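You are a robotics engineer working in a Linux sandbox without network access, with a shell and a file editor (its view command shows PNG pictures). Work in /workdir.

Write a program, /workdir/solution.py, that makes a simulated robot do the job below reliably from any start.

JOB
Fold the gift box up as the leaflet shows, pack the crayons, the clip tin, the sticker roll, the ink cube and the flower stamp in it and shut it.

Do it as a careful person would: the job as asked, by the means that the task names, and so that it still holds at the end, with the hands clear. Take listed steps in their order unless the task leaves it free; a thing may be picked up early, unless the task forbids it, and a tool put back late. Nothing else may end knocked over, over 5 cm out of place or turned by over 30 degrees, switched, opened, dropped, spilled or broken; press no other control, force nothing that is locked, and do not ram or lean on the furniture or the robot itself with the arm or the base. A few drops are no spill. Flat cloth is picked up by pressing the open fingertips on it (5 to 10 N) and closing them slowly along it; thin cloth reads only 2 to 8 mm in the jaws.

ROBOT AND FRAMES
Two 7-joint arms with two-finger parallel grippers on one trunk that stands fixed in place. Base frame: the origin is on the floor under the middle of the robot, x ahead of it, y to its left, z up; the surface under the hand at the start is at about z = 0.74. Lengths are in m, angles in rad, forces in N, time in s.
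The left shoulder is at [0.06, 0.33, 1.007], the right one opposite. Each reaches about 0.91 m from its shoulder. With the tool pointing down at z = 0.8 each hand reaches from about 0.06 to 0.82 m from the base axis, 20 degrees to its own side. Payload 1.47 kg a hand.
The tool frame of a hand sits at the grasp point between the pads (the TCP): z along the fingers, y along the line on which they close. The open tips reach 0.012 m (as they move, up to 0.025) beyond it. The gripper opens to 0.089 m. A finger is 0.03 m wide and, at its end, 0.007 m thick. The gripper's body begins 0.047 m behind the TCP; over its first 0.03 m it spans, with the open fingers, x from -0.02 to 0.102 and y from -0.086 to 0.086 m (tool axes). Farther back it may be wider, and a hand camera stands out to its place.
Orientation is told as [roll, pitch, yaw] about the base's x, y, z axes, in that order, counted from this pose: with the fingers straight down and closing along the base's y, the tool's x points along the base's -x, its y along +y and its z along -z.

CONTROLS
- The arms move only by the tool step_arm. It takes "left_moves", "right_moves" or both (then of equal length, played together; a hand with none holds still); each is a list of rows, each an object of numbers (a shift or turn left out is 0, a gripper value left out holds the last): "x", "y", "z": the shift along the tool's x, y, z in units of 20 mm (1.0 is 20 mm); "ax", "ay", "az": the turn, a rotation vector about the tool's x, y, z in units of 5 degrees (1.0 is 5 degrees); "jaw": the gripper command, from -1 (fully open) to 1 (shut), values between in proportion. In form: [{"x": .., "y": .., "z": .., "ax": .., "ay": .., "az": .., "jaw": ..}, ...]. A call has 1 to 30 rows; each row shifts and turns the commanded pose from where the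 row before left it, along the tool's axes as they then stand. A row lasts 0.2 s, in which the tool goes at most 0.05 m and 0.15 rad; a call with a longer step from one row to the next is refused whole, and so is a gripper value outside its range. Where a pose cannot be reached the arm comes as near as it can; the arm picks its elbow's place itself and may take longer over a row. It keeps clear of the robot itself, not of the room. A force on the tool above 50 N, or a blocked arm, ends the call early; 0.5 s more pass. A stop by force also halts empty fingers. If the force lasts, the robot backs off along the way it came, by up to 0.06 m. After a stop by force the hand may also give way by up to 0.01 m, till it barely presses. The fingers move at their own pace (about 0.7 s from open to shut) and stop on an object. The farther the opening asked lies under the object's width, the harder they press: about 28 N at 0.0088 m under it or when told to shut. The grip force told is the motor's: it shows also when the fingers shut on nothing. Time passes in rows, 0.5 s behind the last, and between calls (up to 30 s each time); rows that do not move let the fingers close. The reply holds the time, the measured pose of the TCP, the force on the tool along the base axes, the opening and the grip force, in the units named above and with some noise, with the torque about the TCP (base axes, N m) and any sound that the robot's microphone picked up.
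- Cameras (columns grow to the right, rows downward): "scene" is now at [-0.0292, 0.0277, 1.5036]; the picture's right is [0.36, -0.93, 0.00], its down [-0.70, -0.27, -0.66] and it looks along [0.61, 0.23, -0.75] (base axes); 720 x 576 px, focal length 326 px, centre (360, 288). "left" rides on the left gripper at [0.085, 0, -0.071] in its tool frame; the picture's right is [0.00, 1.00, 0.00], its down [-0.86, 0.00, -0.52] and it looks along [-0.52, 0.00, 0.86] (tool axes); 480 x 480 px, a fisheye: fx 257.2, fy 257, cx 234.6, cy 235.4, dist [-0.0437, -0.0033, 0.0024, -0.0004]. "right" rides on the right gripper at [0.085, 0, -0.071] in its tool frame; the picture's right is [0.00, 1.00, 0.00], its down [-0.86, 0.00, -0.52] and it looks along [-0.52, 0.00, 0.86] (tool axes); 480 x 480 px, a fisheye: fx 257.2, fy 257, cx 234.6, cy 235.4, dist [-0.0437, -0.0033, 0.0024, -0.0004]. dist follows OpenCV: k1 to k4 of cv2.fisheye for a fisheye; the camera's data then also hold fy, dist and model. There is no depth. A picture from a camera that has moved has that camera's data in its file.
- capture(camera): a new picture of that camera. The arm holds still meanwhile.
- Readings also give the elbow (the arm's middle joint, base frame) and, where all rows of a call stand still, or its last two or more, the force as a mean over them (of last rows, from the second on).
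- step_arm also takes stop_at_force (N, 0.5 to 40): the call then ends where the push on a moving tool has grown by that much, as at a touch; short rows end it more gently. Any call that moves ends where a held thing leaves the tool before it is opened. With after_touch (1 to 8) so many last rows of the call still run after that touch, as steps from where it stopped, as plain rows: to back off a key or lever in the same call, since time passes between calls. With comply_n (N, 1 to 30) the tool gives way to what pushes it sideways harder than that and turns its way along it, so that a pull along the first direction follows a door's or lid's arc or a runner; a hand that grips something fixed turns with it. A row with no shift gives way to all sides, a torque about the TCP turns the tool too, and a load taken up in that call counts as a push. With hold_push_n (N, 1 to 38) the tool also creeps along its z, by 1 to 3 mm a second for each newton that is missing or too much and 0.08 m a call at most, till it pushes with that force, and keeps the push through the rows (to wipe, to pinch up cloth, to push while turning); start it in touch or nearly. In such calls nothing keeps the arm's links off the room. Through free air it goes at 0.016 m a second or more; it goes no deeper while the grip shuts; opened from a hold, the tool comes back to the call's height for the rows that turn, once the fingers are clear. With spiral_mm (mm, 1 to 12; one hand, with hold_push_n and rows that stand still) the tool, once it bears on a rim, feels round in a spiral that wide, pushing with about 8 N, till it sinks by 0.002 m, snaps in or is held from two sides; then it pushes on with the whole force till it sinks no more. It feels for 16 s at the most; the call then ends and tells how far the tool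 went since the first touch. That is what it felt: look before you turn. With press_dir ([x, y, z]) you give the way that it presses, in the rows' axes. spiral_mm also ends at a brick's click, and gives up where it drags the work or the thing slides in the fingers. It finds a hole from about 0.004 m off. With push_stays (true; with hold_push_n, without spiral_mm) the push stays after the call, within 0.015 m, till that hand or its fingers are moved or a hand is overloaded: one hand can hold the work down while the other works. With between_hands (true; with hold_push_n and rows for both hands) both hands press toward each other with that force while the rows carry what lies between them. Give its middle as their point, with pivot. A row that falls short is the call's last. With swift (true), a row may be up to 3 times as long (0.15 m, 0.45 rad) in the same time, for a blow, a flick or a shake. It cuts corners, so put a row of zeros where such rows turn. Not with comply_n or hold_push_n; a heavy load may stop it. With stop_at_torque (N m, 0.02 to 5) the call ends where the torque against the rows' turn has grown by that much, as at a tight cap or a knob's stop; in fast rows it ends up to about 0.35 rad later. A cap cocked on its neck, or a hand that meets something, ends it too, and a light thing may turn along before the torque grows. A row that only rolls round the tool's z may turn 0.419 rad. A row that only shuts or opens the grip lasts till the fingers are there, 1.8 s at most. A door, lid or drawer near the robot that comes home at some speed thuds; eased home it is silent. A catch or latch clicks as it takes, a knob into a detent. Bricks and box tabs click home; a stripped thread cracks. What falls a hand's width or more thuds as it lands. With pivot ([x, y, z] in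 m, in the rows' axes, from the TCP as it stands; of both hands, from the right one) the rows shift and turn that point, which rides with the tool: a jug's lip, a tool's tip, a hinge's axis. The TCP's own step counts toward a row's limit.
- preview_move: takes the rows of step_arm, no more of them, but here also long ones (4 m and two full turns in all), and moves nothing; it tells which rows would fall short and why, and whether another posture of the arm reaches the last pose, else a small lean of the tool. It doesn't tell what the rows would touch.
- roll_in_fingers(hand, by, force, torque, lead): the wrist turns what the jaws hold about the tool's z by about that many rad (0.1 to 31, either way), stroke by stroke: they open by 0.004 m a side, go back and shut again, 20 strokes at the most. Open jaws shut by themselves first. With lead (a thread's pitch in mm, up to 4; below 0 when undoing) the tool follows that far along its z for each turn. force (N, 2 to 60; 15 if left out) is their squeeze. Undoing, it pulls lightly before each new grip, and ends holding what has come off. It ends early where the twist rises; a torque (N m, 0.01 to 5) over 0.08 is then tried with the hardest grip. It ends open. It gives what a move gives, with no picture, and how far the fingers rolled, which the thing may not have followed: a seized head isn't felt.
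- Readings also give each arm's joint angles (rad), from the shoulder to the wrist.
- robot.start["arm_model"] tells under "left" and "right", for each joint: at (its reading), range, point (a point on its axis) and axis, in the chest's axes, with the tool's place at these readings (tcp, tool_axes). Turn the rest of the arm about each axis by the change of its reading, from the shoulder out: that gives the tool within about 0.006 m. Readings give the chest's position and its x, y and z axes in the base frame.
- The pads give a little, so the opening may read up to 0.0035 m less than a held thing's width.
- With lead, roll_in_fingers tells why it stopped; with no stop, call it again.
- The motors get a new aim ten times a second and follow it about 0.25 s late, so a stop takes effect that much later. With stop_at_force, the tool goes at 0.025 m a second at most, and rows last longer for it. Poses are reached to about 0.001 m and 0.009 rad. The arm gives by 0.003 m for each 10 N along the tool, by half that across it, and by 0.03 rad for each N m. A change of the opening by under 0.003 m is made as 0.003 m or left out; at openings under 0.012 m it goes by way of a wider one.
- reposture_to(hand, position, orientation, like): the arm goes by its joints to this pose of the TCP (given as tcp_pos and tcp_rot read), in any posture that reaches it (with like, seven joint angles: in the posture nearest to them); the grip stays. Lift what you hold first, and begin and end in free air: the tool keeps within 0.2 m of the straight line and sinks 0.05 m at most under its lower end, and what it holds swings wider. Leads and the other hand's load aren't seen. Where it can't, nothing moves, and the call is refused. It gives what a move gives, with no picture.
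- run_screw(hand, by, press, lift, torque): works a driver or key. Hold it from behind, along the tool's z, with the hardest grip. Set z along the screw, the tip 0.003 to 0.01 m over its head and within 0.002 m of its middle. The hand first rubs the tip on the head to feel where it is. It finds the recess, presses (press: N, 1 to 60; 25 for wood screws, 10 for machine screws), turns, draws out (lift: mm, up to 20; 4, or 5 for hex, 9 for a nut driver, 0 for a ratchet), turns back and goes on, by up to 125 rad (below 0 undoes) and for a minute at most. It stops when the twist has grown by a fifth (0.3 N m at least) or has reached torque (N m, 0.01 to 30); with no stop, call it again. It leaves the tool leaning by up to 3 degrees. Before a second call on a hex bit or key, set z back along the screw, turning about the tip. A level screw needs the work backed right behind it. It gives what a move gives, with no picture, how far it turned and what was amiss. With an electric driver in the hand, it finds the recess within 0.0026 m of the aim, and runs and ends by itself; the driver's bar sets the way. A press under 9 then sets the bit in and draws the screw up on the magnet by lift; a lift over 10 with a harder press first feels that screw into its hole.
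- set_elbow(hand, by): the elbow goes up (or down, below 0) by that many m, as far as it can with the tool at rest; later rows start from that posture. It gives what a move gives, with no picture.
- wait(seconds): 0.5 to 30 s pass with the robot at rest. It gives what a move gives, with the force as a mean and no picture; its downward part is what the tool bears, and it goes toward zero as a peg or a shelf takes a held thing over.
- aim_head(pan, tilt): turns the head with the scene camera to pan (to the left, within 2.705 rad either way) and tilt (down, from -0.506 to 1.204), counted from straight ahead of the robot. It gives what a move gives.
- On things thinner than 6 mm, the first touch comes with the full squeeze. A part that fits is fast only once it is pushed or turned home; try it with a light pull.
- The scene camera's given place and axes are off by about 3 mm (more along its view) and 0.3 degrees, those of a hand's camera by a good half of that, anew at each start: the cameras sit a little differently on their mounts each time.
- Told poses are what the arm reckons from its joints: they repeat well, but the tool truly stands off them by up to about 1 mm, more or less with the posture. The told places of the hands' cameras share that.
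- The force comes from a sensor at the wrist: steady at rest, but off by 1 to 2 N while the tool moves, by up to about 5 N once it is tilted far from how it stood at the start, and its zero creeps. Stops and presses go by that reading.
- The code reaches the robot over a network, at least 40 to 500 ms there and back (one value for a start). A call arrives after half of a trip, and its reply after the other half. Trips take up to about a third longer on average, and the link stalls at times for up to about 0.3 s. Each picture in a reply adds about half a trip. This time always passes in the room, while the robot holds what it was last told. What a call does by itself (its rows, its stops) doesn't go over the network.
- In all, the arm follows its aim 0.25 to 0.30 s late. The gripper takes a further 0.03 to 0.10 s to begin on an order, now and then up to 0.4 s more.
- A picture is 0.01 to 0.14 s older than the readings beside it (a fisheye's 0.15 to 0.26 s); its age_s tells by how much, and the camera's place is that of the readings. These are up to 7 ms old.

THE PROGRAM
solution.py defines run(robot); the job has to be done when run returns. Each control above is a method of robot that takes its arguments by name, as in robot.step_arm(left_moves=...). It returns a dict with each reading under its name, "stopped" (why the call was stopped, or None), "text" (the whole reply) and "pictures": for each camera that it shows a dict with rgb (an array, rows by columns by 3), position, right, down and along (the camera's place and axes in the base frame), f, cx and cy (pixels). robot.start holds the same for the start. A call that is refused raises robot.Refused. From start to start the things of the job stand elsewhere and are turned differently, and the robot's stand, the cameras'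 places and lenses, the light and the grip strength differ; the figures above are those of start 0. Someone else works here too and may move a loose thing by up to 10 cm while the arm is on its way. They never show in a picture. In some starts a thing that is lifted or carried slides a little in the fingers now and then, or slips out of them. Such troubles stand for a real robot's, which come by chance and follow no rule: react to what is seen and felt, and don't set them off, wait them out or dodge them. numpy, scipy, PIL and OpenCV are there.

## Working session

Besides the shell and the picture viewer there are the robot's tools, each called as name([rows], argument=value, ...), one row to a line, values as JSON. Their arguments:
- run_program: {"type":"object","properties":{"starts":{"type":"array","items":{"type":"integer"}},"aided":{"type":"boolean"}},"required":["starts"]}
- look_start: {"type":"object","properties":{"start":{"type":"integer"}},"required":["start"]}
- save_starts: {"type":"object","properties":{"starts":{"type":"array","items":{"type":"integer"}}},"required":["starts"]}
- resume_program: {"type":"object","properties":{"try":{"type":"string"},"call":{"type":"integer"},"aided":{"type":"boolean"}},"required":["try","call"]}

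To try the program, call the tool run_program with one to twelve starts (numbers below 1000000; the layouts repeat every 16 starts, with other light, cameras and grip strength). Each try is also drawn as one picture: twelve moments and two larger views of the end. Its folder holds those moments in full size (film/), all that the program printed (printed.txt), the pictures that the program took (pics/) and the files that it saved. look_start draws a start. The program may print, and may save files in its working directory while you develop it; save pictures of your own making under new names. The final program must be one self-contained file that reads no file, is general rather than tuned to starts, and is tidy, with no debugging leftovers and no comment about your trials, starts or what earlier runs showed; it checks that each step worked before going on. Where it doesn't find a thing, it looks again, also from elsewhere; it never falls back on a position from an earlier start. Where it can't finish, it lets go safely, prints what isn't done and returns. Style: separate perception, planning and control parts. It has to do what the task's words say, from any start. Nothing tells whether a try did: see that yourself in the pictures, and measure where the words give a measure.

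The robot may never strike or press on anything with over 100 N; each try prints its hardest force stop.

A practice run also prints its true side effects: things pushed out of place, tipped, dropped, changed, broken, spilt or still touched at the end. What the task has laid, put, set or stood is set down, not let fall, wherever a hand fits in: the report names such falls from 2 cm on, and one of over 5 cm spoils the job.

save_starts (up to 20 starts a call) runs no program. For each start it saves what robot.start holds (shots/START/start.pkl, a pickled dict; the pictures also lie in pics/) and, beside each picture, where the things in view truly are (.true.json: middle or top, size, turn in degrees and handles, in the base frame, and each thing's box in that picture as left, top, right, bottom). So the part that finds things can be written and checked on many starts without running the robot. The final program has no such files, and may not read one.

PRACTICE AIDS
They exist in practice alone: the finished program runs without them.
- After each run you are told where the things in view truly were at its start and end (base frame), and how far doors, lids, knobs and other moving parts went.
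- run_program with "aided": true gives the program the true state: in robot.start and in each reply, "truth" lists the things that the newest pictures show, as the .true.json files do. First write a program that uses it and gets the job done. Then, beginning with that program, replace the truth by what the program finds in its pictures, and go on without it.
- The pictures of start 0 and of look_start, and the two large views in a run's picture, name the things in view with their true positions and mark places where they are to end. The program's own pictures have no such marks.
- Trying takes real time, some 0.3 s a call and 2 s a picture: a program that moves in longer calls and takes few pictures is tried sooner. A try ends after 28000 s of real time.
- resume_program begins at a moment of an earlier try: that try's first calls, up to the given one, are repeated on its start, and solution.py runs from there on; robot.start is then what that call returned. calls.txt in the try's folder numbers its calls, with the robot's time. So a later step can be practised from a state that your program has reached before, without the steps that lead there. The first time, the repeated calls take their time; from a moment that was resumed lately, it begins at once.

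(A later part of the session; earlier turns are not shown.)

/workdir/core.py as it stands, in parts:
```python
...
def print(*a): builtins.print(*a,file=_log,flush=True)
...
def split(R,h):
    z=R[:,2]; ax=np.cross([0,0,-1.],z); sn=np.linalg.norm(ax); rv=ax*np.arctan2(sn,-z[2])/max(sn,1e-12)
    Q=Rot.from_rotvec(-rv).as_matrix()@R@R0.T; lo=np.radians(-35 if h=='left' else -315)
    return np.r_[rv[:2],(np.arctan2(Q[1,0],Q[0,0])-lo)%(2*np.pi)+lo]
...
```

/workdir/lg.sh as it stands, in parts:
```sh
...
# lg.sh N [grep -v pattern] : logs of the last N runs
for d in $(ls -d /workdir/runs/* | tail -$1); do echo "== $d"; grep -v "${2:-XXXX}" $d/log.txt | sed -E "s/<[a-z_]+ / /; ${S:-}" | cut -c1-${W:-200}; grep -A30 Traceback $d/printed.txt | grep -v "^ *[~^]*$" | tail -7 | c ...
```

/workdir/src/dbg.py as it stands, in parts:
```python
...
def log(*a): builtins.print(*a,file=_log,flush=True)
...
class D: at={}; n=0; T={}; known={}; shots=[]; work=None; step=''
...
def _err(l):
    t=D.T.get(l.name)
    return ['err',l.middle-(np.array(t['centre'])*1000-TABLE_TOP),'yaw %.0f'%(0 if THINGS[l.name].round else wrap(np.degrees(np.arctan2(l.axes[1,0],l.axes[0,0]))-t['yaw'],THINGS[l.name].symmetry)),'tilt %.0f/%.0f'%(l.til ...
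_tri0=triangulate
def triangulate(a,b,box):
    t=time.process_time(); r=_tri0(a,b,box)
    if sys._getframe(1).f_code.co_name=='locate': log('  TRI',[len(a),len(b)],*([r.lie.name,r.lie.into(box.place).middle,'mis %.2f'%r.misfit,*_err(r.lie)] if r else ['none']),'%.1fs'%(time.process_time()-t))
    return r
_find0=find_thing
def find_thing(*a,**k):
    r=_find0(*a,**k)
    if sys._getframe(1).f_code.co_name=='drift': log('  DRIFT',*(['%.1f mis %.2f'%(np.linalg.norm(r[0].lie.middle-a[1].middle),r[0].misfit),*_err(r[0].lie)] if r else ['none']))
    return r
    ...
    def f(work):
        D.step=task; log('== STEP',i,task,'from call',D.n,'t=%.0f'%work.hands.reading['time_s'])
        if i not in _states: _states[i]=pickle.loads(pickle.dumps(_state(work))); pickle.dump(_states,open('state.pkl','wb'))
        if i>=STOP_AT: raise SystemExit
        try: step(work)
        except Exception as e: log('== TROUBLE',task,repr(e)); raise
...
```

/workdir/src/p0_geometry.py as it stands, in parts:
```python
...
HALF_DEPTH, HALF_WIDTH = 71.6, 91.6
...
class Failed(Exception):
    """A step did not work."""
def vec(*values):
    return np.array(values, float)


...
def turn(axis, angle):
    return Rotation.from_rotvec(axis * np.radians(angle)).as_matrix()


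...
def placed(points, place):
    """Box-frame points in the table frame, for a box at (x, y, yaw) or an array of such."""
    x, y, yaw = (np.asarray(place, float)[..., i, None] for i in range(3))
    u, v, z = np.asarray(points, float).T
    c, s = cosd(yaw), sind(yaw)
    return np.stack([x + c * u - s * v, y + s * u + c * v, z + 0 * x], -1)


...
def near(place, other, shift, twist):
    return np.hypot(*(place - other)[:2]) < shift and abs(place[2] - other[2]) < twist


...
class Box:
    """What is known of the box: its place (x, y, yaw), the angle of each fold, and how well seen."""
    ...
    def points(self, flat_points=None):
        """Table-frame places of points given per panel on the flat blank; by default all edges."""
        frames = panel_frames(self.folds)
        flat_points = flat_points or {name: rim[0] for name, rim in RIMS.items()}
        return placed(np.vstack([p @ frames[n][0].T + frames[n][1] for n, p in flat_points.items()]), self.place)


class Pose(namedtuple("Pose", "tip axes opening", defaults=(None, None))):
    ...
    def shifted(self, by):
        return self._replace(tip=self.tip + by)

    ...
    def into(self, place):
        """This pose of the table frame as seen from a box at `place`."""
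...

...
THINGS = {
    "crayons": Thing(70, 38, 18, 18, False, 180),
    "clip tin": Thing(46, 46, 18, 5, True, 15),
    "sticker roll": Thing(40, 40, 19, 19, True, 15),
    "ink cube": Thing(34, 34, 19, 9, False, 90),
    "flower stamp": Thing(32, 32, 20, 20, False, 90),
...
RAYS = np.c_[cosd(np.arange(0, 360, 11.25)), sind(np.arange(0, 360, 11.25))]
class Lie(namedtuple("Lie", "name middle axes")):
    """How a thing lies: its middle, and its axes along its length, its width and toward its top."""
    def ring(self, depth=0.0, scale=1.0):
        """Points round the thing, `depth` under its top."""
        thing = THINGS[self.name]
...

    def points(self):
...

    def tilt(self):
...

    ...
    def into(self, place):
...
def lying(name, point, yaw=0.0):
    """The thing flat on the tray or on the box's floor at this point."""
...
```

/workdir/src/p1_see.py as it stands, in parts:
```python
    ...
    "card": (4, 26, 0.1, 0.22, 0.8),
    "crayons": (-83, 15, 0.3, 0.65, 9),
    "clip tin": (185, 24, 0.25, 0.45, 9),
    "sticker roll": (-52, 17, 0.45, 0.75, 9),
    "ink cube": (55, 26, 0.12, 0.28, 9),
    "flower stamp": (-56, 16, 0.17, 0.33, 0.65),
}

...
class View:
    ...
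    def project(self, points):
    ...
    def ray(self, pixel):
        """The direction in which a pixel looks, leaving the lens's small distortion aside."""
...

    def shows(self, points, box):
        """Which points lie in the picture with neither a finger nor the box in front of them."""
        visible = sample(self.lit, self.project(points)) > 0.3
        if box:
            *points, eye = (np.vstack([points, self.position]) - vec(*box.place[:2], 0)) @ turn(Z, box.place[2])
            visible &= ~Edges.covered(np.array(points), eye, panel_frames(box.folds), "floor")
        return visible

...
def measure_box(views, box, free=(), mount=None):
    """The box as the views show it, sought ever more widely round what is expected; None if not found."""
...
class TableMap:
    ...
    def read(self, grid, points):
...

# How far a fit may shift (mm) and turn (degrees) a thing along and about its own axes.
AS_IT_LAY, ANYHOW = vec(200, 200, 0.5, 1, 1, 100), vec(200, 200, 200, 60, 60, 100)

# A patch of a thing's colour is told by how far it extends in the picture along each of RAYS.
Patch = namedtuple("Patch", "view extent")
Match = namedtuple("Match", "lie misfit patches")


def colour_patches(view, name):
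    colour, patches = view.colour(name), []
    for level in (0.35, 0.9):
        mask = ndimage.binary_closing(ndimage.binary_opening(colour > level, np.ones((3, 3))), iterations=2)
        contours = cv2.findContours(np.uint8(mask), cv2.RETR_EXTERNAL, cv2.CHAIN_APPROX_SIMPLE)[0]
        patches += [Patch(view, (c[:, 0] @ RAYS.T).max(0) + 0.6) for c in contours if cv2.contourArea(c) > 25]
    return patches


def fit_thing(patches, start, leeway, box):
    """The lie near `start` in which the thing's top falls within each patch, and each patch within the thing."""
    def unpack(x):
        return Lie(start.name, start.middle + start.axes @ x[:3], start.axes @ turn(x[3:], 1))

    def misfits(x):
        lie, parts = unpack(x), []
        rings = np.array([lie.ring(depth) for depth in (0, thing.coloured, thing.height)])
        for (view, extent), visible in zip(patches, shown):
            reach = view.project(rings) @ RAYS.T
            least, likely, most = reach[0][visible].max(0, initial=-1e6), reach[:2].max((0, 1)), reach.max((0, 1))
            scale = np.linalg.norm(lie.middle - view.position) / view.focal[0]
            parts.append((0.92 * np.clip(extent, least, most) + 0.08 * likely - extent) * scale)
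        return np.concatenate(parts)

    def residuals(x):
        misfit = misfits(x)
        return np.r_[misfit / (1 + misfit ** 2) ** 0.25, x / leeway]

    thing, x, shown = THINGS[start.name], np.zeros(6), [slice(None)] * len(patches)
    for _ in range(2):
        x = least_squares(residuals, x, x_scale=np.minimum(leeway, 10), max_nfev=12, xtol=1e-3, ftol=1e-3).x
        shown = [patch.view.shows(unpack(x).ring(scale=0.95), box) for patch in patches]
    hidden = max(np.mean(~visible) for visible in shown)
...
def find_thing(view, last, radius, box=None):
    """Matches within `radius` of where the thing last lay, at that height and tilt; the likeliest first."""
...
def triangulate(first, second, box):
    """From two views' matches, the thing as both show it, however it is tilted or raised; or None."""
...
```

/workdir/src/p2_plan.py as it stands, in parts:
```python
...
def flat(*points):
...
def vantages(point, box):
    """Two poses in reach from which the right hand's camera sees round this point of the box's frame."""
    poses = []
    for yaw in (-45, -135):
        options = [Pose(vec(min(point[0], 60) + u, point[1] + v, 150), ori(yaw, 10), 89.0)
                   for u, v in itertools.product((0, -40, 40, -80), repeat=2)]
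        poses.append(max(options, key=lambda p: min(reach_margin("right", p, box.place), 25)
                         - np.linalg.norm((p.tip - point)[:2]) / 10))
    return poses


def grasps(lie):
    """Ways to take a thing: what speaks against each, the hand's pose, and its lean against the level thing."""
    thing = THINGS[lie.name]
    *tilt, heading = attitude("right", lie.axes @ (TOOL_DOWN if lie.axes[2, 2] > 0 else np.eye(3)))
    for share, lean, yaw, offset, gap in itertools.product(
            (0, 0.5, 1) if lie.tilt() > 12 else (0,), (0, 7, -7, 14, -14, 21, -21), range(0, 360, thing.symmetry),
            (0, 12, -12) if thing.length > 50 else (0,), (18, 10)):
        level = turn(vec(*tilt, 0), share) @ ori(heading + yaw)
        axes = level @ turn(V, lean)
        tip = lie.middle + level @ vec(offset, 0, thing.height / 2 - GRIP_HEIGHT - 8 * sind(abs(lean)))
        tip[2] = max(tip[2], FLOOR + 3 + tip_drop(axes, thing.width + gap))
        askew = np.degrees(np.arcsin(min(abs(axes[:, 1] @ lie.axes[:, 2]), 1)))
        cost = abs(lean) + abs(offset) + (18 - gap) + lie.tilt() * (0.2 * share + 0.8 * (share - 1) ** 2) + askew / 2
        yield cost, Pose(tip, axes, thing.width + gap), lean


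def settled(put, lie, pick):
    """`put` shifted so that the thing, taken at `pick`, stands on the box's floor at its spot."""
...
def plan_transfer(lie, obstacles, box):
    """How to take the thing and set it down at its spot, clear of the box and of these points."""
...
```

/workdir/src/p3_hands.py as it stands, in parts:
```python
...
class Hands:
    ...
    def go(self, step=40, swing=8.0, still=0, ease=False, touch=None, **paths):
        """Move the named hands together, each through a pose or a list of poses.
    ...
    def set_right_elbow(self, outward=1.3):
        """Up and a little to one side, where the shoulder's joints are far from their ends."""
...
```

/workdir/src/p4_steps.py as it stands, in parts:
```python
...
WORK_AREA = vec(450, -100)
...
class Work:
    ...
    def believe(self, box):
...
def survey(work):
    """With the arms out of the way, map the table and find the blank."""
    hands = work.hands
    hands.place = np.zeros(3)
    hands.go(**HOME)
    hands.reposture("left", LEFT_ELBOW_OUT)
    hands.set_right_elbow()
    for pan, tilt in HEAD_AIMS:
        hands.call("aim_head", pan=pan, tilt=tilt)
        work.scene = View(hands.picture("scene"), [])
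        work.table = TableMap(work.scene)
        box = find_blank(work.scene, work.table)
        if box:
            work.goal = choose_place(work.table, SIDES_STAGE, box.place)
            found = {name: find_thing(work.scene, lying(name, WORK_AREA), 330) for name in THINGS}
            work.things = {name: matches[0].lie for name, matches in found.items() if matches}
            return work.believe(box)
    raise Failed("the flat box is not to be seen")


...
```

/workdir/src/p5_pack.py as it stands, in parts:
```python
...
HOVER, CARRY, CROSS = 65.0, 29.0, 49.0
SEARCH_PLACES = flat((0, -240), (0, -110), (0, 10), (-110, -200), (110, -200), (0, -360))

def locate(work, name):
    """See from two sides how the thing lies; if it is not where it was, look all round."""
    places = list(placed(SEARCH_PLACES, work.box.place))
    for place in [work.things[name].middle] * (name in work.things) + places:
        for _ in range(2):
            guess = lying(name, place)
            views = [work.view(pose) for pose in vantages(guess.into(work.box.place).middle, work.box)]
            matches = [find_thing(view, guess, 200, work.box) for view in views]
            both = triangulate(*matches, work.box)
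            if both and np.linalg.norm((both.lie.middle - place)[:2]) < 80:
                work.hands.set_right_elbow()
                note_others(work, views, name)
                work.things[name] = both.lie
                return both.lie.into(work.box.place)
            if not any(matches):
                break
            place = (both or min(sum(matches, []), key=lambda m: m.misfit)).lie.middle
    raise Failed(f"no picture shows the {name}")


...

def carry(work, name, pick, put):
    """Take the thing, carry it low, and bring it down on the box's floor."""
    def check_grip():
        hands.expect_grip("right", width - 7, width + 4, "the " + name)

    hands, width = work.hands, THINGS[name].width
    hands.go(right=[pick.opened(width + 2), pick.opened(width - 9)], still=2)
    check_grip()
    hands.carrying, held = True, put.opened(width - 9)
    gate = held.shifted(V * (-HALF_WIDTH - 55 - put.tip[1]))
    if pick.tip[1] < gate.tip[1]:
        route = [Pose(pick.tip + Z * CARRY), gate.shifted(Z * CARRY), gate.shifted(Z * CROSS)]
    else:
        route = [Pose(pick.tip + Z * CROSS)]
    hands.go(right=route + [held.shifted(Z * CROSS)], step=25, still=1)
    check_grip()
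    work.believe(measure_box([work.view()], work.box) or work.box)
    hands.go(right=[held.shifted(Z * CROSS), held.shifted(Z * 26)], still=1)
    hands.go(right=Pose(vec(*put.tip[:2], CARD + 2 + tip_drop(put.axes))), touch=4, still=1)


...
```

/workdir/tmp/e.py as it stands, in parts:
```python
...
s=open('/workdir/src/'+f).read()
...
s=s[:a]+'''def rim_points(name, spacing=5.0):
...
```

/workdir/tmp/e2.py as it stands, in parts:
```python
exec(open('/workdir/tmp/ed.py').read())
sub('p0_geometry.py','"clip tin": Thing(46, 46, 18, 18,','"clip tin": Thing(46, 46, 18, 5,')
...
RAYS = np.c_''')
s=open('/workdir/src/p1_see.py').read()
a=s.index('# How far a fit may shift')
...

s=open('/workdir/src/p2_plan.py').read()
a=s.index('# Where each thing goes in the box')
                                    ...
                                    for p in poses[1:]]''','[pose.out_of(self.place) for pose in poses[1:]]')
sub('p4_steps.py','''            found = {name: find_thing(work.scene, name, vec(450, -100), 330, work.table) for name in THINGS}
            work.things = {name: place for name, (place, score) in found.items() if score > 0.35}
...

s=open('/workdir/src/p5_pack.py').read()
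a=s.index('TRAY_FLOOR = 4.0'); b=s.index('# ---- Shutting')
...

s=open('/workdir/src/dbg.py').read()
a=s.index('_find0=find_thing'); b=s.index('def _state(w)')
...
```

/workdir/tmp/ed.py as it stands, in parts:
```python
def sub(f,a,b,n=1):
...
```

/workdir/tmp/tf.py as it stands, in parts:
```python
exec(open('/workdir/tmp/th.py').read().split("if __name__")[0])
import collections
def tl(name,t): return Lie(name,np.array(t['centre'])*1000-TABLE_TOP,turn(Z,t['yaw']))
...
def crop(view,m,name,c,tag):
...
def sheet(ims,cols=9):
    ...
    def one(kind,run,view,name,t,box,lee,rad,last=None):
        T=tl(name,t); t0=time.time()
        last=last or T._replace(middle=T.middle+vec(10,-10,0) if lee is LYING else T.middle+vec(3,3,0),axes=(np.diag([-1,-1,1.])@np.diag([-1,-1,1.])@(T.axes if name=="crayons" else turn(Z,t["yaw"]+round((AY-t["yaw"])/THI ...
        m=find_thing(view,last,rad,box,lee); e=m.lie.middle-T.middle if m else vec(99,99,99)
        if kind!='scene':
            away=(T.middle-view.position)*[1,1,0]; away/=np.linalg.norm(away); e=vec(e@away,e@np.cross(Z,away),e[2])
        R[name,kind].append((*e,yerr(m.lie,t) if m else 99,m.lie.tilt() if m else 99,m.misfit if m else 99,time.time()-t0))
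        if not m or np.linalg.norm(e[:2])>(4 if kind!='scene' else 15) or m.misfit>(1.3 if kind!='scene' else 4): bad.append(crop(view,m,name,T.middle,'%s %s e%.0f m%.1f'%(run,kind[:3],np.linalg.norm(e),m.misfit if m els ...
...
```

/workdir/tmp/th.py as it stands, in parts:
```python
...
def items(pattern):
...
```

```bash
cd /workdir; grep -v "locate<\|reposture\|stopped in row" runs/067_start66/log.txt | cut -c1-130 | sed -E 's/<[a-z_]+ / /' | head -90
```

```text
resume (np.float64(140.0), 7)
#166 _init<<module> |r 1.1,-149.3,199.8 F -0.3,-0.5,0.8 o88.7 | I=94 SL=89 SR=89 T=84 eLB=86 eRB=85 wL=91 wR=88 box -2,-2 y-1 t0
== STEP 7 pack the crayons from call 166 t=423
  TRI [0, 1] none 0.0s
    drift right [-0.8  1.4 -1.6]
    drift right [-0.1  1.  -1.5]
  TRI [2, 2] crayons [ 26.4 -75.4  32.6] mis 0.51 err [-0.1 -2.2 -2.4] yaw 1 tilt 48/48 0.8s
  PLAN [ 26.3 -76.6  29.8] [-24.2   0.7 -90.6] 48 [ 25.  -43.   22.5] [  0.  -0. -90.] 44 0.0s
#176 reach_for |r 26.7,-76.7,94.5 F -0.3,-0.1,0.9 o48.1 |  -2,-2 y-1 t0
  DRIFT 1.9 mis 0.88 err [ 0.2 -1.7 -0.6] yaw -1 tilt 49/48
#178 reach_for |r 26.3,-77.2,57.3 F 0.3,-0.3,0.5 o48.1 |  -2,-2 y-1 t0
#179 reach_for |r 26.1,-76.7,29.6 F 0.2,0.1,0.7 o48.1 |  -2,-2 y-1 t0
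  DRIFT 10.2 mis 1.21 err [-0.2  3.8  5.8] yaw -3 tilt 48/48
#181 carry |r 26.1,-76.0,29.6 F 0.1,-0.0,0.7 o38.0 |  -2,-2 y-1 t0
  HELD [ 0. -0. -7.] tilt 25
#182 carry |r 24.4,-42.9,71.9 F -0.1,-0.6,0.1 o38.0 |  -2,-2 y-1 t0
  HELD [ 0. -0. -7.] tilt 25
  HELD [ 0. -0. -7.] tilt 25
#184 carry |r 24.8,-42.9,48.7 F -0.4,-0.4,0.3 o38.0 |  -2,2 y-0 t0
  HELD [ 1. -0. -8.] tilt 24
#185 carry |r 24.9,-43.1,18.3 F -0.3,-0.6,1.8 o38.0 |  -2,2 y-0 t0
#186 set_down |r 25.1,-43.3,18.4 F -0.0,-0.8,1.7 o38.0 |  -2,3 y-0 t0
  MOVED crayons [447.  67.  26.  98.  25.] [448.  62.  12.  99.   0.]
#187 set_down |r 24.6,-42.4,95.3 F -0.4,-0.1,0.8 o43.9 |  -2,3 y-0 t0
  TRI [2, 2] crayons [ 25.7 -49.3   7.7] mis 0.55 err [ 1.  -1.3 -4.3] yaw 0 tilt 3/0 0.6s
== STEP 8 pack the clip tin from call 192 t=466
  TRI [2, 2] clip tin [  72.  -284.5   11.6] mis 0.56 err [-0.2 -0.6 -1.4] yaw 0 tilt 1/0 0.5s
  PLAN [  72.  -284.5    8.6] [  0.   -0.  -37.4] 64 [23.  25.   9.1] [  0.  -0. -45.] 52 0.1s
#198 reach_for |r 72.5,-283.9,73.0 F -0.3,-0.6,0.9 o63.5 |  -2,3 y-1 t0
  DRIFT 0.8 mis 0.33 err [-1.  -0.6 -1.6] yaw 0 tilt 1/0
#200 reach_for |r 71.7,-283.7,35.8 F 0.1,-0.4,1.1 o63.5 |  -2,3 y-1 t0
#201 reach_for |r 72.5,-284.3,7.9 F -0.2,-0.4,0.9 o63.5 |  -2,3 y-1 t0
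  DRIFT 1.3 mis 0.44 err [-1.4 -0.3 -1.9] yaw 0 tilt 1/0
  MOVED clip tin [ 528. -165.   13.  108.    0.] [ 528. -166.   17.  108.    0.]
#203 carry |r 72.3,-285.0,9.6 F -0.2,-0.1,0.2 o44.8 |  -2,3 y-1 t0
  HELD [ 1.  0. -8.] tilt 0
#204 carry |r 22.5,24.5,58.5 F -0.1,-0.5,0.6 o44.8 |  -2,3 y-0 t0
  HELD [ 1.  0. -8.] tilt 0
  HELD [-0. -0. -8.] tilt 0
#206 carry |r 22.2,24.5,35.5 F -0.1,-0.6,0.3 o44.8 |  -2,3 y-0 t0
  HELD [ 0. -1. -7.] tilt 0
#207 carry |r 22.7,24.2,5.1 F -0.1,-0.3,0.4 o44.8 |  -2,3 y-0 t0
#208 set_down |r 22.1,24.0,95.1 F -0.0,-0.3,0.8 o52.4 |  -2,3 y-0 t0
  TRI [2, 1] clip tin [22.6 23.8  9.9] mis 1.27 err [ 0.7 -1.3 -2.1] yaw 0 tilt 31/0 0.4s
== TROUBLE pack the clip tin Failed('the clip tin did not come to lie flat at the right place')
#214 let_go |l -21.7,245.1,209.5 F 0.5,-0.5,-0.7 o49.7 |  -2,3 y-0 t0
#215 let_go |r 22.6,13.9,209.0 F 0.2,-0.3,0.9 o88.7 |  -2,3 y-0 t0
#216 withdraw<<module> |r -0.7,-149.3,199.8 F -0.2,-0.3,1.1 o88.7 |  -2,3 y-0 t0
#218 withdraw<<module> |l -20.2,230.0,150.1 F 0.5,-0.4,-0.6 o49.7 |  -2,3 y-1 t0
#220 look<<module> |r 45.6,-52.0,194.9 F -0.2,-0.5,0.8 o88.7 |  -2,3 y-1 t0
#222 look<<module> |r 0.2,-150.6,199.5 F -0.4,-0.8,1.0 o88.7 |  -2,3 y-1 t0
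  LOOK pack the clip tin views 2 err [ 1.  -0.9  0.2] sup 0.84 0.7s
== STEP 8 pack the clip tin from call 224 t=524
  TRI [2, 1] clip tin [24.3 22.3 10.2] mis 1.26 err [ 1.  -0.9 -1.8] yaw 0 tilt 29/0 0.4s
  PLAN [24.3 23.7 20.1] [ 29.2  -0.4 -69.3] 64 [20.6 30.6 19.8] [  0.  -0. -45.] 52 0.1s
#230 reach_for |r 24.1,23.9,85.0 F -0.3,-0.4,0.8 o63.2 |  -1,1 y-0 t0
  DRIFT 0.7 mis 0.72 err [ 1.3 -0.3 -2. ] yaw 0 tilt 29/0
#232 reach_for |r 23.9,23.6,47.9 F -0.5,-0.1,0.7 o63.2 |  -1,1 y-0 t0
#233 reach_for |r 24.2,23.9,19.8 F -0.5,-0.0,0.7 o63.2 |  -1,1 y-0 t0
  DRIFT 2.4 mis 0.83 err [ 2.8 -1.9 -3. ] yaw 0 tilt 29/0
#235 reach_for |r 24.7,22.9,84.9 F 0.0,-0.5,0.9 o63.5 |  -1,1 y-0 t0
  TRI [2, 1] clip tin [24.2 21.7  9.7] mis 1.27 err [ 1.  -1.5 -2.3] yaw 0 tilt 31/0 0.3s
  PLAN [24.1 23.2 21.2] [  30.7    3.  -107.7] 64 [16.3 27.7 20.9] [  0.  -0. -45.] 52 0.1s
#241 reach_for |r 24.1,24.0,86.1 F -0.5,-0.1,0.6 o64.1 |  -1,1 y-0 t0
  DRIFT 1.5 mis 1.07 err [ 0.4 -2.2 -1.1] yaw 0 tilt 31/0
#243 reach_for |r 23.6,23.0,49.0 F -0.7,-0.4,0.9 o64.1 |  -1,1 y-0 t0
#244 reach_for |r 24.1,23.1,21.3 F -0.5,-0.3,1.0 o64.1 |  -1,1 y-0 t0
  DRIFT 1.4 mis 0.84 err [-0.1 -2.4 -2.1] yaw 0 tilt 31/0
#246 reach_for |r 24.3,23.1,86.2 F -0.2,-0.3,0.6 o64.1 |  -1,1 y-0 t0
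  TRI [2, 1] clip tin [24.  21.8 10. ] mis 1.38 err [ 0.8 -1.3 -2. ] yaw 0 tilt 32/0 0.3s
  PLAN [24.  22.9 23.2] [ 38.4   4.1 -64.8] 64 [20.  32.3 22.4] [  4.9   4.9 -45. ] 52 0.1s
#252 reach_for |r 24.7,22.7,88.0 F -0.6,-0.5,0.8 o64.4 |  -1,1 y-0 t0
  DRIFT 2.8 mis 0.83 err [ 0.4  1.4 -1.7] yaw 0 tilt 32/0
#254 reach_for |r 24.3,22.5,51.0 F -0.5,-0.1,1.1 o64.4 |  -1,1 y-0 t0
#255 reach_for |r 24.5,22.5,23.3 F -0.6,-0.4,1.0 o64.4 |  -1,1 y-0 t0
  DRIFT 2.1 mis 0.80 err [ 2.1  0.2 -2.5] yaw 0 tilt 32/0
#257 reach_for |r 24.0,22.8,88.0 F -0.2,-0.4,0.8 o64.4 |  -1,1 y-0 t0
  TRI [2, 1] clip tin [24.  21.8 10. ] mis 1.38 err [ 0.7 -1.4 -2. ] yaw 0 tilt 33/0 0.3s
  PLAN [23.8 22.9 26.8] [  38.6    0.6 -121. ] 64 [24.3 35.  25.3] [   4.9   -4.9 -135. ] 52 0.1s
#263 reach_for |r 23.8,22.9,91.7 F -0.4,-0.2,0.8 o63.5 |  -1,1 y-0 t0
  DRIFT 8.2 mis 5.82 err [-6.8 -4.  -0.2] yaw 0 tilt 34/0
== TROUBLE pack the clip tin Failed('the fingers do not get round the clip tin')
#265 let_go |l -20.0,238.5,208.9 F 0.7,-0.3,-0.4 o61.6 |  -1,1 y-0 t0
#266 let_go |r 23.7,-14.2,138.7 F -0.3,-0.3,0.7 o75.6 |  -1,1 y-0 t0
#267 withdraw<<module> |r -0.3,-150.1,199.9 F -0.2,-0.5,0.9 o88.7 |  -1,1 y-0 t0
#269 withdraw<<module> |l -20.4,230.3,149.7 F 0.3,-0.2,-0.7 o61.6 |  -1,1 y-0 t0
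#271 look<<module> |r 45.5,-51.6,194.2 F -0.6,-0.4,0.9 o88.7 |  -1,1 y-0 t0
#273 look<<module> |r -0.1,-149.9,199.6 F 0.3,0.1,1.0 o88.7 |  -1,1 y-0 t0
  LOOK pack the clip tin views 2 err [ 1.1 -0.9  0.2] sup 0.87 0.7s
== STEP 8 pack the clip tin from call 275 t=602
```

```bash
cd /workdir; cat > tmp/t2.py <<'E'
exec(open('/workdir/tmp/tf.py').read().rsplit("if __name__",1)[0])
L=[s for s in items('067*66') if s['where'].startswith('locate')]; ims=[]
for a,b in list(zip(L[::2],L[1::2]))[2:6]:
    name=a['name']; T=tl(name,a['T'][name]); box=Box(a['place'],a['folds']); g=lying(name,T.middle)
    ms=[find_thing(s['view'],g,200,box) for s in(a,b)]; f=fit_thing(ms[0][0].patches+ms[1][0].patches,ms[0][0].lie,AS_IT_LAY,box); r=triangulate(*ms,box)
    print(a['n'],name,[[round(m.misfit,2) for m in x] for x in ms],'flat',f.misfit,f.lie.middle-T.middle,'tri',r.misfit,r.lie.middle-T.middle,r.lie.tilt())
    ims+=[crop(s['view'],f,name,T.middle,'#%d'%s['n']) for s in(a,b)]
sheet(ims,8)
E
python3 tmp/t2.py
```

```text
189 crayons [[np.float64(0.59), np.float64(0.89)], [np.float64(1.02), np.float64(5.07)]] flat 0.9296233405198693 [ 0.8 -0.5 -0.7] tri 0.5450907854728939 [ 1.  -1.3 -4.3] 3.0537284753253338
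194 clip tin [[np.float64(0.45), np.float64(0.78)], [np.float64(0.71), np.float64(1.19)]] flat 0.5570072270821101 [-0.2 -0.6 -1.4] tri 0.5570072270821101 [-0.2 -0.6 -1.4] 0.8010532704699848
210 clip tin [[np.float64(0.72), np.float64(1.17)], [np.float64(3.92)]] flat 3.413835162781406 [-0.3 -0.  -0.7] tri 1.268150120252354 [ 0.7 -1.3 -2.1] 31.33116022665014
226 clip tin [[np.float64(0.72), np.float64(1.07)], [np.float64(3.7)]] flat 2.9838338055309084 [ 0.3 -0.3 -0.6] tri 1.2636729743099224 [ 1.  -0.9 -1.8] 29.19905768000157
```

View /workdir/tmp/s.png

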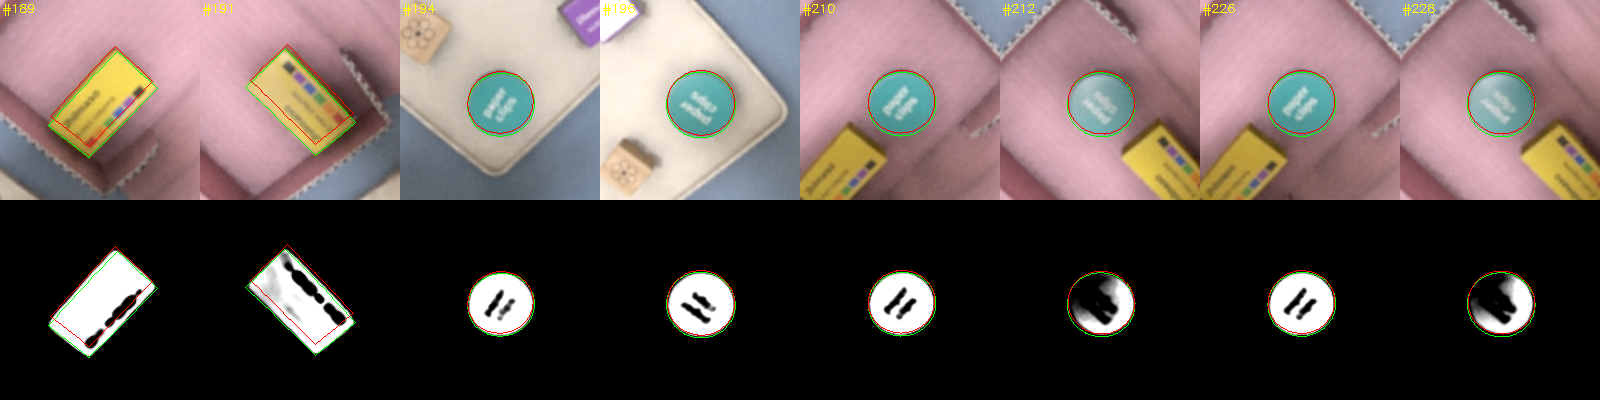

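```bash
cd /workdir; cat > tmp/e3.py <<'E'
exec(open('/workdir/tmp/ed.py').read())
sub('p1_see.py','''    "crayons": (-83, 15, 0.3, 0.65, 9),
    "clip tin": (185, 24, 0.25, 0.45, 9),
    "sticker roll": (-52, 17, 0.45, 0.75, 9),
    "ink cube": (55, 26, 0.12, 0.28, 9),
    "flower stamp": (-56, 16, 0.17, 0.33, 0.65),
''','''    "crayons": (-83, 13, 0.22, 0.7, 9),
    "clip tin": (187, 22, 0.08, 0.48, 9),
    "sticker roll": (-52, 16, 0.4, 0.8, 9),
    "ink cube": (55, 24, 0.08, 0.35, 9),
    "flower stamp": (-56, 15, 0.16, 0.34, 0.65),
''')
s=open('/workdir/src/p1_see.py').read()
a=s.index('# How far a fit may shift')
s=s[:a]+'''# How far a fit may shift (mm) and turn (degrees) a thing along and about its own axes.
LEVEL, ANYHOW = vec(200, 200, 0.2, 0.5, 0.5, 100), vec(200, 200, 200, 40, 40, 100)

# A patch of a thing's colour is told by how far it extends in the picture along each of RAYS.
Patch = namedtuple("Patch", "view extent")
Match = namedtuple("Match", "lie misfit patches")


def colour_patches(view, name):
    """The patches at several strengths of colour, as glare pales a thing and shade tints what is round it."""
    colour, patches = view.colour(name), []
    for level in (0.12, 0.5, 0.9):
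        mask = ndimage.binary_closing(ndimage.binary_opening(colour > level, np.ones((3, 3))), iterations=2)
        contours = cv2.findContours(np.uint8(mask), cv2.RETR_EXTERNAL, cv2.CHAIN_APPROX_SIMPLE)[0]
        patches += [Patch(view, (c[:, 0] @ RAYS.T).max(0) + 0.6) for c in contours if cv2.contourArea(c) > 25]
    return patches


def fit_thing(patches, start, leeway, box):
    """The lie near `start` in which the thing's top falls within each patch, and each patch within the thing."""
    def unpack(x):
        return Lie(start.name, start.middle + start.axes @ x[:3], start.axes @ turn(x[3:6], 1))

    def misfits(x):
        lie, parts = unpack(x), []
        rings = np.array([lie.ring(depth) for depth in (0, thing.coloured, thing.height)])
        for (view, extent), visible, blur in zip(patches, shown, np.tanh(x[6:])):
            reach = view.project(rings) @ RAYS.T + blur
            least, likely, most = reach[0][visible].max(0, initial=-1e6), reach[:2].max((0, 1)), reach.max((0, 1))
            parts.append((0.92 * np.clip(extent, least, most) + 0.08 * likely - extent) * view.pixel_size(lie.middle))
        return np.concatenate(parts), max(0, 1 - rings[..., 2].min())

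    def residuals(x):
        misfit, sunk = misfits(x)
        return np.r_[misfit / (1 + misfit ** 2) ** 0.25, 2 * sunk, x / leeway]

    thing, shown = THINGS[start.name], [slice(None)] * len(patches)
    leeway = np.r_[leeway, np.ones(len(patches))]
    x = np.zeros(len(leeway))
    for _ in range(2):
        x = least_squares(residuals, x, x_scale=np.minimum(leeway, 10), max_nfev=12, xtol=1e-3, ftol=1e-3).x
        shown = [patch.view.shows(unpack(x).ring(scale=0.95), box) for patch in patches]
    hidden = max(np.mean(~visible) for visible in shown)
    return Match(unpack(x), np.sqrt(np.mean(misfits(x)[0] ** 2)) + 20 * max(hidden - 0.6, 0), patches)


def find_thing(view, name, around, radius, box=None):
    """The two likeliest places within `radius` of a point for the thing, taken to lie flat."""
    thing, matches = THINGS[name], []
    for patch in colour_patches(view, name):
        sight = view.ray(2 * patch.extent @ RAYS / len(RAYS))
        point = view.position + sight * (thing.height - view.position[2]) / min(sight[2], -0.1)
        size = 2 * patch.extent.mean() * view.pixel_size(point) / np.mean(thing[:2])
        if np.linalg.norm(point[:2] - around[:2]) < radius and 0.5 < size < 2.2:
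            matches += [fit_thing([patch], lying(name, point, yaw), LEVEL, box) for yaw in range(0, thing.symmetry, 45)]
    best = []
    for match in sorted(matches, key=lambda m: m.misfit + np.linalg.norm(m.lie.middle[:2] - around[:2]) / 100):
        if match.misfit < 6 and all(np.linalg.norm(match.lie.middle - m.lie.middle) > 20 for m in best):
            best.append(match)
    return best[:2]


def triangulate(matches, box):
    """From each view's matches, the thing as two views agree on it; or None.

    That it is tilted or raised is believed only with three views, as glare can spoil one.
    """
    pairs = [(a, b) for first, second in itertools.combinations(matches, 2) for a in first for b in second
             if np.linalg.norm(a.lie.middle - b.lie.middle) < 60]
    fits = sorted((fit_thing(a.patches + b.patches, min(a, b, key=lambda m: m.misfit).lie, LEVEL, box)
                   for a, b in pairs), key=lambda m: m.misfit)
    if fits and fits[0].misfit < 0.8:
        return fits[0]
    if not fits or len(matches) < 3:
        return None
    tilted = [fit_thing(patches, Lie(name, middle + Z * 12, axes @ turn(axis, 45)), ANYHOW, box)
              for (name, middle, axes), _, patches in fits[:3] for axis in (Z * 0, U, -U, V, -V)]
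    best = min(fits + tilted, key=lambda m: m.misfit + m.lie.tilt() / 80 + abs(m.lie.middle[2] - 13) / 60)
    return best if best.misfit < 1.8 else None


def overhang(view, lie):
    """By how much the thing's colour shows beyond where the thing is believed to lie."""
    due = (view.project(lie.points()) @ RAYS.T).max(0)
    excess = [(extent - due).max() for _, extent in colour_patches(view, lie.name) if extent.mean() > 0.55 * due.mean()]
    return min(excess, default=np.inf) * view.pixel_size(lie.middle)
'''
s=s.replace('''    def shows(self''','''    def pixel_size(self, point):
        return np.linalg.norm(point - self.position) / self.focal[0]

    def shows(self''')
open('/workdir/src/p1_see.py','w').write(s)
sub('p2_plan.py','"""Two poses in reach','"""Three poses in reach')
sub('p2_plan.py','for yaw in (-45, -135):','for yaw in (-135, -45, -205):')
sub('p2_plan.py','FLOOR + 3 + tip_drop','FLOOR + 4 + tip_drop')
sub('p4_steps.py','find_thing(work.scene, lying(name, WORK_AREA), 330)','find_thing(work.scene, name, WORK_AREA, 330)')
s=open('/workdir/src/p5_pack.py').read()
a=s.index('def locate('); b=s.index('def carry(')
s=s[:a]+'''def look_round(work, name, place):
    """Look at a place from two or three sides: the thing if the views agree on it, and each view's matches."""
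    point, views, matches = lying(name, place).into(work.box.place).middle, [], []
    for pose in vantages(point, work.box):
        views.append(work.view(pose))
        matches.append(find_thing(views[-1], name, place, 200, work.box))
        found = triangulate(matches, work.box)
        if found or len(views) == 2 and not any(matches):
            break
    work.hands.set_right_elbow()
    if abs(point[0]) < HALF_DEPTH and abs(point[1]) < HALF_WIDTH:
        work.believe(measure_box(views, work.box) or work.box)
    for other, last in work.things.items():
        if other != name:
            seen = triangulate([find_thing(view, other, last.middle, 120, work.box) for view in views[:2]], work.box)
            work.things[other] = seen.lie if seen else last
    return found, sum(matches, [])


def locate(work, name):
    """See how the thing lies; if it is not where it was, look all round."""
    places = list(placed(SEARCH_PLACES, work.box.place))
    for place in [work.things[name].middle] + places if name in work.things else places:
        for _ in range(2):
            found, matches = look_round(work, name, place)
            if found and np.linalg.norm((found.lie.middle - place)[:2]) < 80:
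                work.things[name] = found.lie
                return found.lie.into(work.box.place)
            if not matches:
                break
            place = (found or min(matches, key=lambda m: m.misfit)).lie.middle
    raise Failed(f"no picture shows the {name}")


def reach_for(work, name):
    """Bring the open fingers round the thing, looking on the way whether it still lies there."""
    def still_there(tolerance):
        return overhang(work.view(), work.things[name]) < tolerance + lie.tilt() / 10

    hands = work.hands
    for _ in range(4):
        lie = locate(work, name)
        others = [other.into(work.box.place).points() for other in work.things.values() if other.name != name]
        pick, put = plan_transfer(lie, others + work.bumps, work.box)
        hands.go(right=pick.shifted(Z * HOVER), still=1)
        if not still_there(5):
            continue
        hands.go(right=pick.shifted(Z * 28), still=1)
        if hands.go(right=pick, touch=8, still=1):
            pick = hands.pose("right").shifted(Z * 0.5)
        if still_there(5):
            if pick.tip[2] < lie.middle[2] + 4 + lie.tilt() / 6:
                return pick, settled(put, lie, pick)
            work.bumps.append(pick.tip + np.outer((1, -1), pick.axes[:, 1]) * (pick.opening / 2 + 4))
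        hands.go(right=[pick.shifted(Z * 15), pick.shifted(Z * HOVER)])
    raise Failed(f"the fingers do not get round the {name}")


'''+s[b:]
s=s.replace('''    work.believe(measure_box([work.view()], work.box) or work.box)
''','''    box = measure_box([work.view()], work.box)
    if box and not near(box.place, work.box.place, 5, 3):
        work.believe(box)
''')
open('/workdir/src/p5_pack.py','w').write(s)
s=open('/workdir/src/dbg.py').read()
a=s.index('_tri0=triangulate'); b=s.index('_plan0=')
s=s[:a]+'''_tri0=triangulate
def triangulate(ms,box):
    t=time.process_time(); r=_tri0(ms,box)
    if ms is sys._getframe(1).f_locals.get('matches') and len(ms)>1: log('  TRI',[[round(float(m.misfit),1) for m in x] for x in ms],*([r.lie.name,r.lie.into(box.place).middle,'mis %.2f'%r.misfit,*_err(r.lie)] if r else ['none']),'%.1fs'%(time.process_time()-t))
    return r
_over0=overhang
def overhang(*a):
    r=_over0(*a); log('  OVER %.1f'%r); return r
'''+s[b:]
open('/workdir/src/dbg.py','w').write(s)
E
python3 tmp/e3.py; ./build.sh 0 12 '064_start66'
cat > tmp/t2.py <<'E'
exec(open('/workdir/tmp/tf.py').read().rsplit("if __name__",1)[0])
L=[s for s in items('067*66') if s['where'].startswith('locate')]; ims=[]
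for a,b in list(zip(L[::2],L[1::2]))[1:6]:
    name=a['name']; T=tl(name,a['T'][name]); box=Box(a['place'],a['folds']); t0=time.time()
    ms=[find_thing(s['view'],name,T.middle,200,box) for s in(a,b)]; f=fit_thing(ms[0][0].patches+ms[1][0].patches,ms[0][0].lie,LEVEL,box); r=triangulate(ms+[[]],box)
    print(a['n'],name,[[round(float(m.misfit),2) for m in x] for x in ms],'flat %.2f'%f.misfit,f.lie.middle-T.middle,'tri %.2f'%r.misfit,r.lie.middle-T.middle,'%.0f'%r.lie.tilt(),'%.1fs'%(time.time()-t0))
R=collections.defaultdict(list)
for s in items('055*,060*,061*,064*7?'):
    k=s['where'].split('<')[0]; t=s['T'][s['name']]
    if k in('aim_at','carry','pack') and t['tilt']<3:
        T=tl(s['name'],t); R[s['name'],k].append([overhang(s['view'],T._replace(middle=T.middle+d)) for d in(Z*0,U*10,-U*10,V*10,-V*10)])
for k in sorted(R): a=np.array(R[k]); print(k,'still',np.percentile(a[:,0],[0,50,100]),'moved 10',np.percentile(a[:,1:],[0,10,50,100]))
E
python3 tmp/t2.py
sed -i 's/m=find_thing(view,last,rad,box,lee);/m=(find_thing(view,name,last.middle,rad,box) or [None])[0];/; s/HELD if k==.carry. else LYING/LYING/; s/^import collections/import collections; LYING=1; HELD=2/; s/if k in(.aim_at.,.carry.,.pack.) and/if k in("aim_at","pack") and/' tmp/tf.py; python3 tmp/tf.py hs '055*,06[0-4]*'
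```

```text
172 crayons [[1.86], [2.34]] flat 6.28 [  2.4  -8.2 -22.4] tri 0.59 [-0.1 -2.9 -2.8] 45 0.9s
189 crayons [[0.39], [0.54]] flat 0.66 [ 0.6 -0.6  0.4] tri 0.66 [ 0.6 -0.6  0.4] 0 0.5s
194 clip tin [[0.14], [0.12]] flat 0.19 [-0.3 -0.7 -0.5] tri 0.19 [-0.3 -0.7 -0.5] 0 0.2s
210 clip tin [[0.16], [0.21]] flat 0.32 [ 0.3 -0.5  0.4] tri 0.32 [ 0.3 -0.5  0.4] 0 0.1s
226 clip tin [[0.2], [0.23]] flat 0.31 [ 0.4 -0.3  0.4] tri 0.31 [ 0.4 -0.3  0.4] 0 0.1s
('clip tin', 'aim_at') still [-0.8 -0.   1.9] moved 10 [ 2.8  3.5  6.8 12. ]
('clip tin', 'carry') still [-1.3  0.   0.5] moved 10 [ 1.5  2.8  6.2 10.9]
('clip tin', 'pack') still [-0.8  0.1  1.3] moved 10 [ 1.4  3.6  8.3 10.2]
('crayons', 'aim_at') still [-0.5  0.1  1.2] moved 10 [ 4.3  5.5  9.1 12.7]
('crayons', 'carry') still [-0.   0.7  1.5] moved 10 [ 1.6  3.1 10.1 13.6]
('crayons', 'pack') still [-0.3  0.1  1.5] moved 10 [ 3.3  5.4  9.1 12.5]
('flower stamp', 'aim_at') still [-0.6  0.1  1. ] moved 10 [ 5.   6.4  8.2 11.6]
('flower stamp', 'carry') still [-0.5  0.3  1.6] moved 10 [ 3.1  4.1  8.  13.2]
('flower stamp', 'pack') still [-0.9  0.1  0.6] moved 10 [ 0.9  2.1  8.6 11.5]
('ink cube', 'aim_at') still [-0.5  0.2  2.8] moved 10 [ 3.4  4.5  8.2 12.8]
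('ink cube', 'carry') still [0.5 0.7 2.2] moved 10 [-0.3  0.5  7.7 13.6]
('ink cube', 'pack') still [0.5 1.  1.8] moved 10 [ 2.8  4.1  9.3 12.9]
('sticker roll', 'aim_at') still [-0.6  0.1  1.2] moved 10 [ 5.6  7.   8.4 11.4]
('sticker roll', 'carry') still [-0.3  0.3  1.6] moved 10 [ 3.   4.7  8.4 11.9]
('sticker roll', 'pack') still [0.3 0.8 1.3] moved 10 [ 1.5  3.7  8.8 11.5]
clip tin     aim_at  36 med [-2.6  1.1  0.5  0.   0.1  0.3] max [3.2 2.5 0.5 0.  0.1 0.4 0.1]
clip tin     pack    16 med [-0.3  0.1  0.5  0.   0.   0.3] max [3.2 1.1 0.5 0.  0.  0.4 0.1]
clip tin     scene   33 med [-1.3  1.6 -0.5  0.   0.   0.3] max [6.1 6.  0.5 0.  0.1 0.5 0.1]
crayons      aim_at  39 med [-1.1  0.6  0.4  0.1  0.2  0.3] max [2.9 1.8 0.5 1.2 0.3 0.5 0.4]
crayons      pack    17 med [-0.5  0.4  0.5  0.1  0.2  0.4] max [3.5 1.1 0.5 0.5 0.3 0.5 0.3]
crayons      scene   33 med [-3.3  1.7 -0.5 -0.   0.1  0.8] max [7.8 5.3 0.5 5.  0.2 1.1 0.4]
flower stamp aim_at  16 med [-1.   0.1 -0.5  0.3  0.   0.3] max [2.9 1.2 0.5 1.5 0.  0.4 0.2]
flower stamp pack    15 med [-0.6  0.2  0.5 -0.2  0.1  0.5] max [2.3 1.1 0.5 1.1 0.2 0.7 0.3]
flower stamp scene   33 med [-2.6  2.3 -0.5  0.3  0.   0.6] max [84.6 90.1  0.5 10.4  0.2  1.6  0.3]
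ink cube     aim_at  15 med [-0.5  0.3 -0.   0.1  0.   0.2] max [3.  2.1 0.  1.2 0.1 0.4 0.2]
ink cube     pack    15 med [-0.5  0.4  1.   0.1  0.   0.2] max [2.4 1.4 1.  1.1 0.1 0.4 0.2]
ink cube     scene   33 med [-2.4  1.1 -0.   2.7  0.   0.6] max [ 7.1  6.5  0.  11.5  0.1  1.   0.2]
sticker roll aim_at  15 med [0.1 0.1 0.  0.  0.  0.1] max [1.6 1.8 0.  0.  0.  0.1 0.1]
sticker roll pack    15 med [-0.3  0.4  1.   0.   0.   0.2] max [1.8 1.4 1.  0.  0.1 0.7 0.1]
sticker roll scene   33 med [-1.2  1.6  0.   0.   0.   0.3] max [4.5 6.5 0.  0.  0.1 0.6 0.2]
2 bad
```

resume_program(try="064_start66", call=190, aided=true)

```text
start 66: the program ran to its end; ended at 626 s after 116 calls; force stops 0; side effects: none; picture: runs/068_start66/film.png
truly, at the start (base frame, m): gift box middle [0.474, 0.124, 0.741], turned -68.0 degrees; crayons middle [0.373, -0.141, 0.753], turned 94.0 degrees; gift box inside top [0.476, 0.125, 0.743], turned -68.0 degrees; clip tin middle [0.528, -0.165, 0.753], turned 108.0 degrees; sticker roll middle [0.441, -0.086, 0.753], turned 98.0 degrees; ink cube middle [0.515, -0.076, 0.753], turned 92.0 degrees; flower stamp middle [0.453, -0.175, 0.754], turned 106.0 degrees; gift box front wall middle [0.388, 0.089, 0.741], turned to -0.0 degrees (shut 90.0, open 0.0); gift box wall top middle [0.365, 0.08, 0.741], turned to -0.0 degrees (shut 90.0, open 0.0); cream goods tray middle [0.447, -0.131, 0.745], turned 98.0 degrees; gift box left side middle [0.432, 0.229, 0.741], turned to 0.0 degrees (shut 90.0, open 0.0); gift box inner wall middle [0.342, 0.071, 0.741], turned to 0.0 degrees (shut 90.0, open 0.0); gift box back wall middle [0.561, 0.159, 0.741], turned to -0.0 degrees (shut 90.0, open 0.0); gift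 box left front ear middle [0.343, 0.193, 0.741], turned to -0.0 degrees (shut 90.0, open 0.0); gift box right side middle [0.517, 0.019, 0.741], turned to 0.0 degrees (shut 90.0, open 0.0); gift box right front ear middle [0.428, -0.016, 0.741], turned to -0.0 degrees (shut 90.0, open 0.0)
truly, at the end (base frame, m): gift box middle [0.414, 0.109, 0.741], turned -82.0 degrees; crayons middle [0.447, 0.065, 0.752], turned 100.0 degrees; gift box inside top [0.416, 0.109, 0.743], turned -82.0 degrees; clip tin middle [0.434, 0.137, 0.752], turned 93.0 degrees; sticker roll middle [0.381, 0.153, 0.752], turned 100.0 degrees; ink cube middle [0.387, 0.097, 0.752], turned 98.0 degrees; flower stamp middle [0.394, 0.05, 0.753], turned 98.0 degrees; gift box wall top middle [0.346, 0.099, 0.785], turned to 84.5 degrees (shut 90.0, open 0.0); gift box right side middle [0.427, 0.017, 0.763], turned to 88.8 degrees (shut 90.0, open 0.0); gift box inner wall middle [0.35, 0.1, 0.764], turned to 94.5 degrees (shut 90.0, open 0.0); gift box front wall middle [0.343, 0.099, 0.763], turned to 89.3 degrees (shut 90.0, open 0.0); gift box right back ear middle [0.493, 0.051, 0.763], turned to 85.1 degrees (shut 90.0, open 0.0); gift box right lid wing middle [0.573, 0.042, 0.825], turned to 88.5 degrees (shut 90.0, open 0.0); gift box back wall middle [0.502, 0.12, 0.755], turned to 39.0 degrees (shut 90.0, open 0.0); gift box left side middle [0.402, 0.199, 0.763], turned to 89.4 degrees (shut 90.0, open 0.0); gift box left back ear middle [0.475, 0.185, 0.763], turned to 86.1 degrees (shut 90.0, open 0.0)
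truly, parts that move: gift box front wall turns from 90 (shut) to 0 (open) degrees: -0 at the start, -0 to 89.3 on the way, 89.3 at the end; gift box wall top turns from 90 (shut) to 0 (open) degrees: -0 at the start, -0 to 84.5 on the way, 84.5 at the end; gift box left side turns from 90 (shut) to 0 (open) degrees: 0 at the start, 0 to 89.4 on the way, 89.4 at the end; gift box inner wall turns from 90 (shut) to 0 (open) degrees: 0 at the start, 0 to 94.5 on the way, 94.5 at the end; gift box back wall turns from 90 (shut) to 0 (open) degrees: -0 at the start, -0 to 39.4 on the way, 39 at the end; gift box left front ear turns from 90 (shut) to 0 (open) degrees: -0 at the start, -0 to 89.5 on the way, 89.5 at the end; gift box right side turns from 90 (shut) to 0 (open) degrees: 0 at the start, 0 to 88.8 on the way, 88.8 at the end; gift box right front ear turns from 90 (shut) to 0 (open) degrees: -0 at the start, -0 to 89.5 on the way, 89.5 at the end
```

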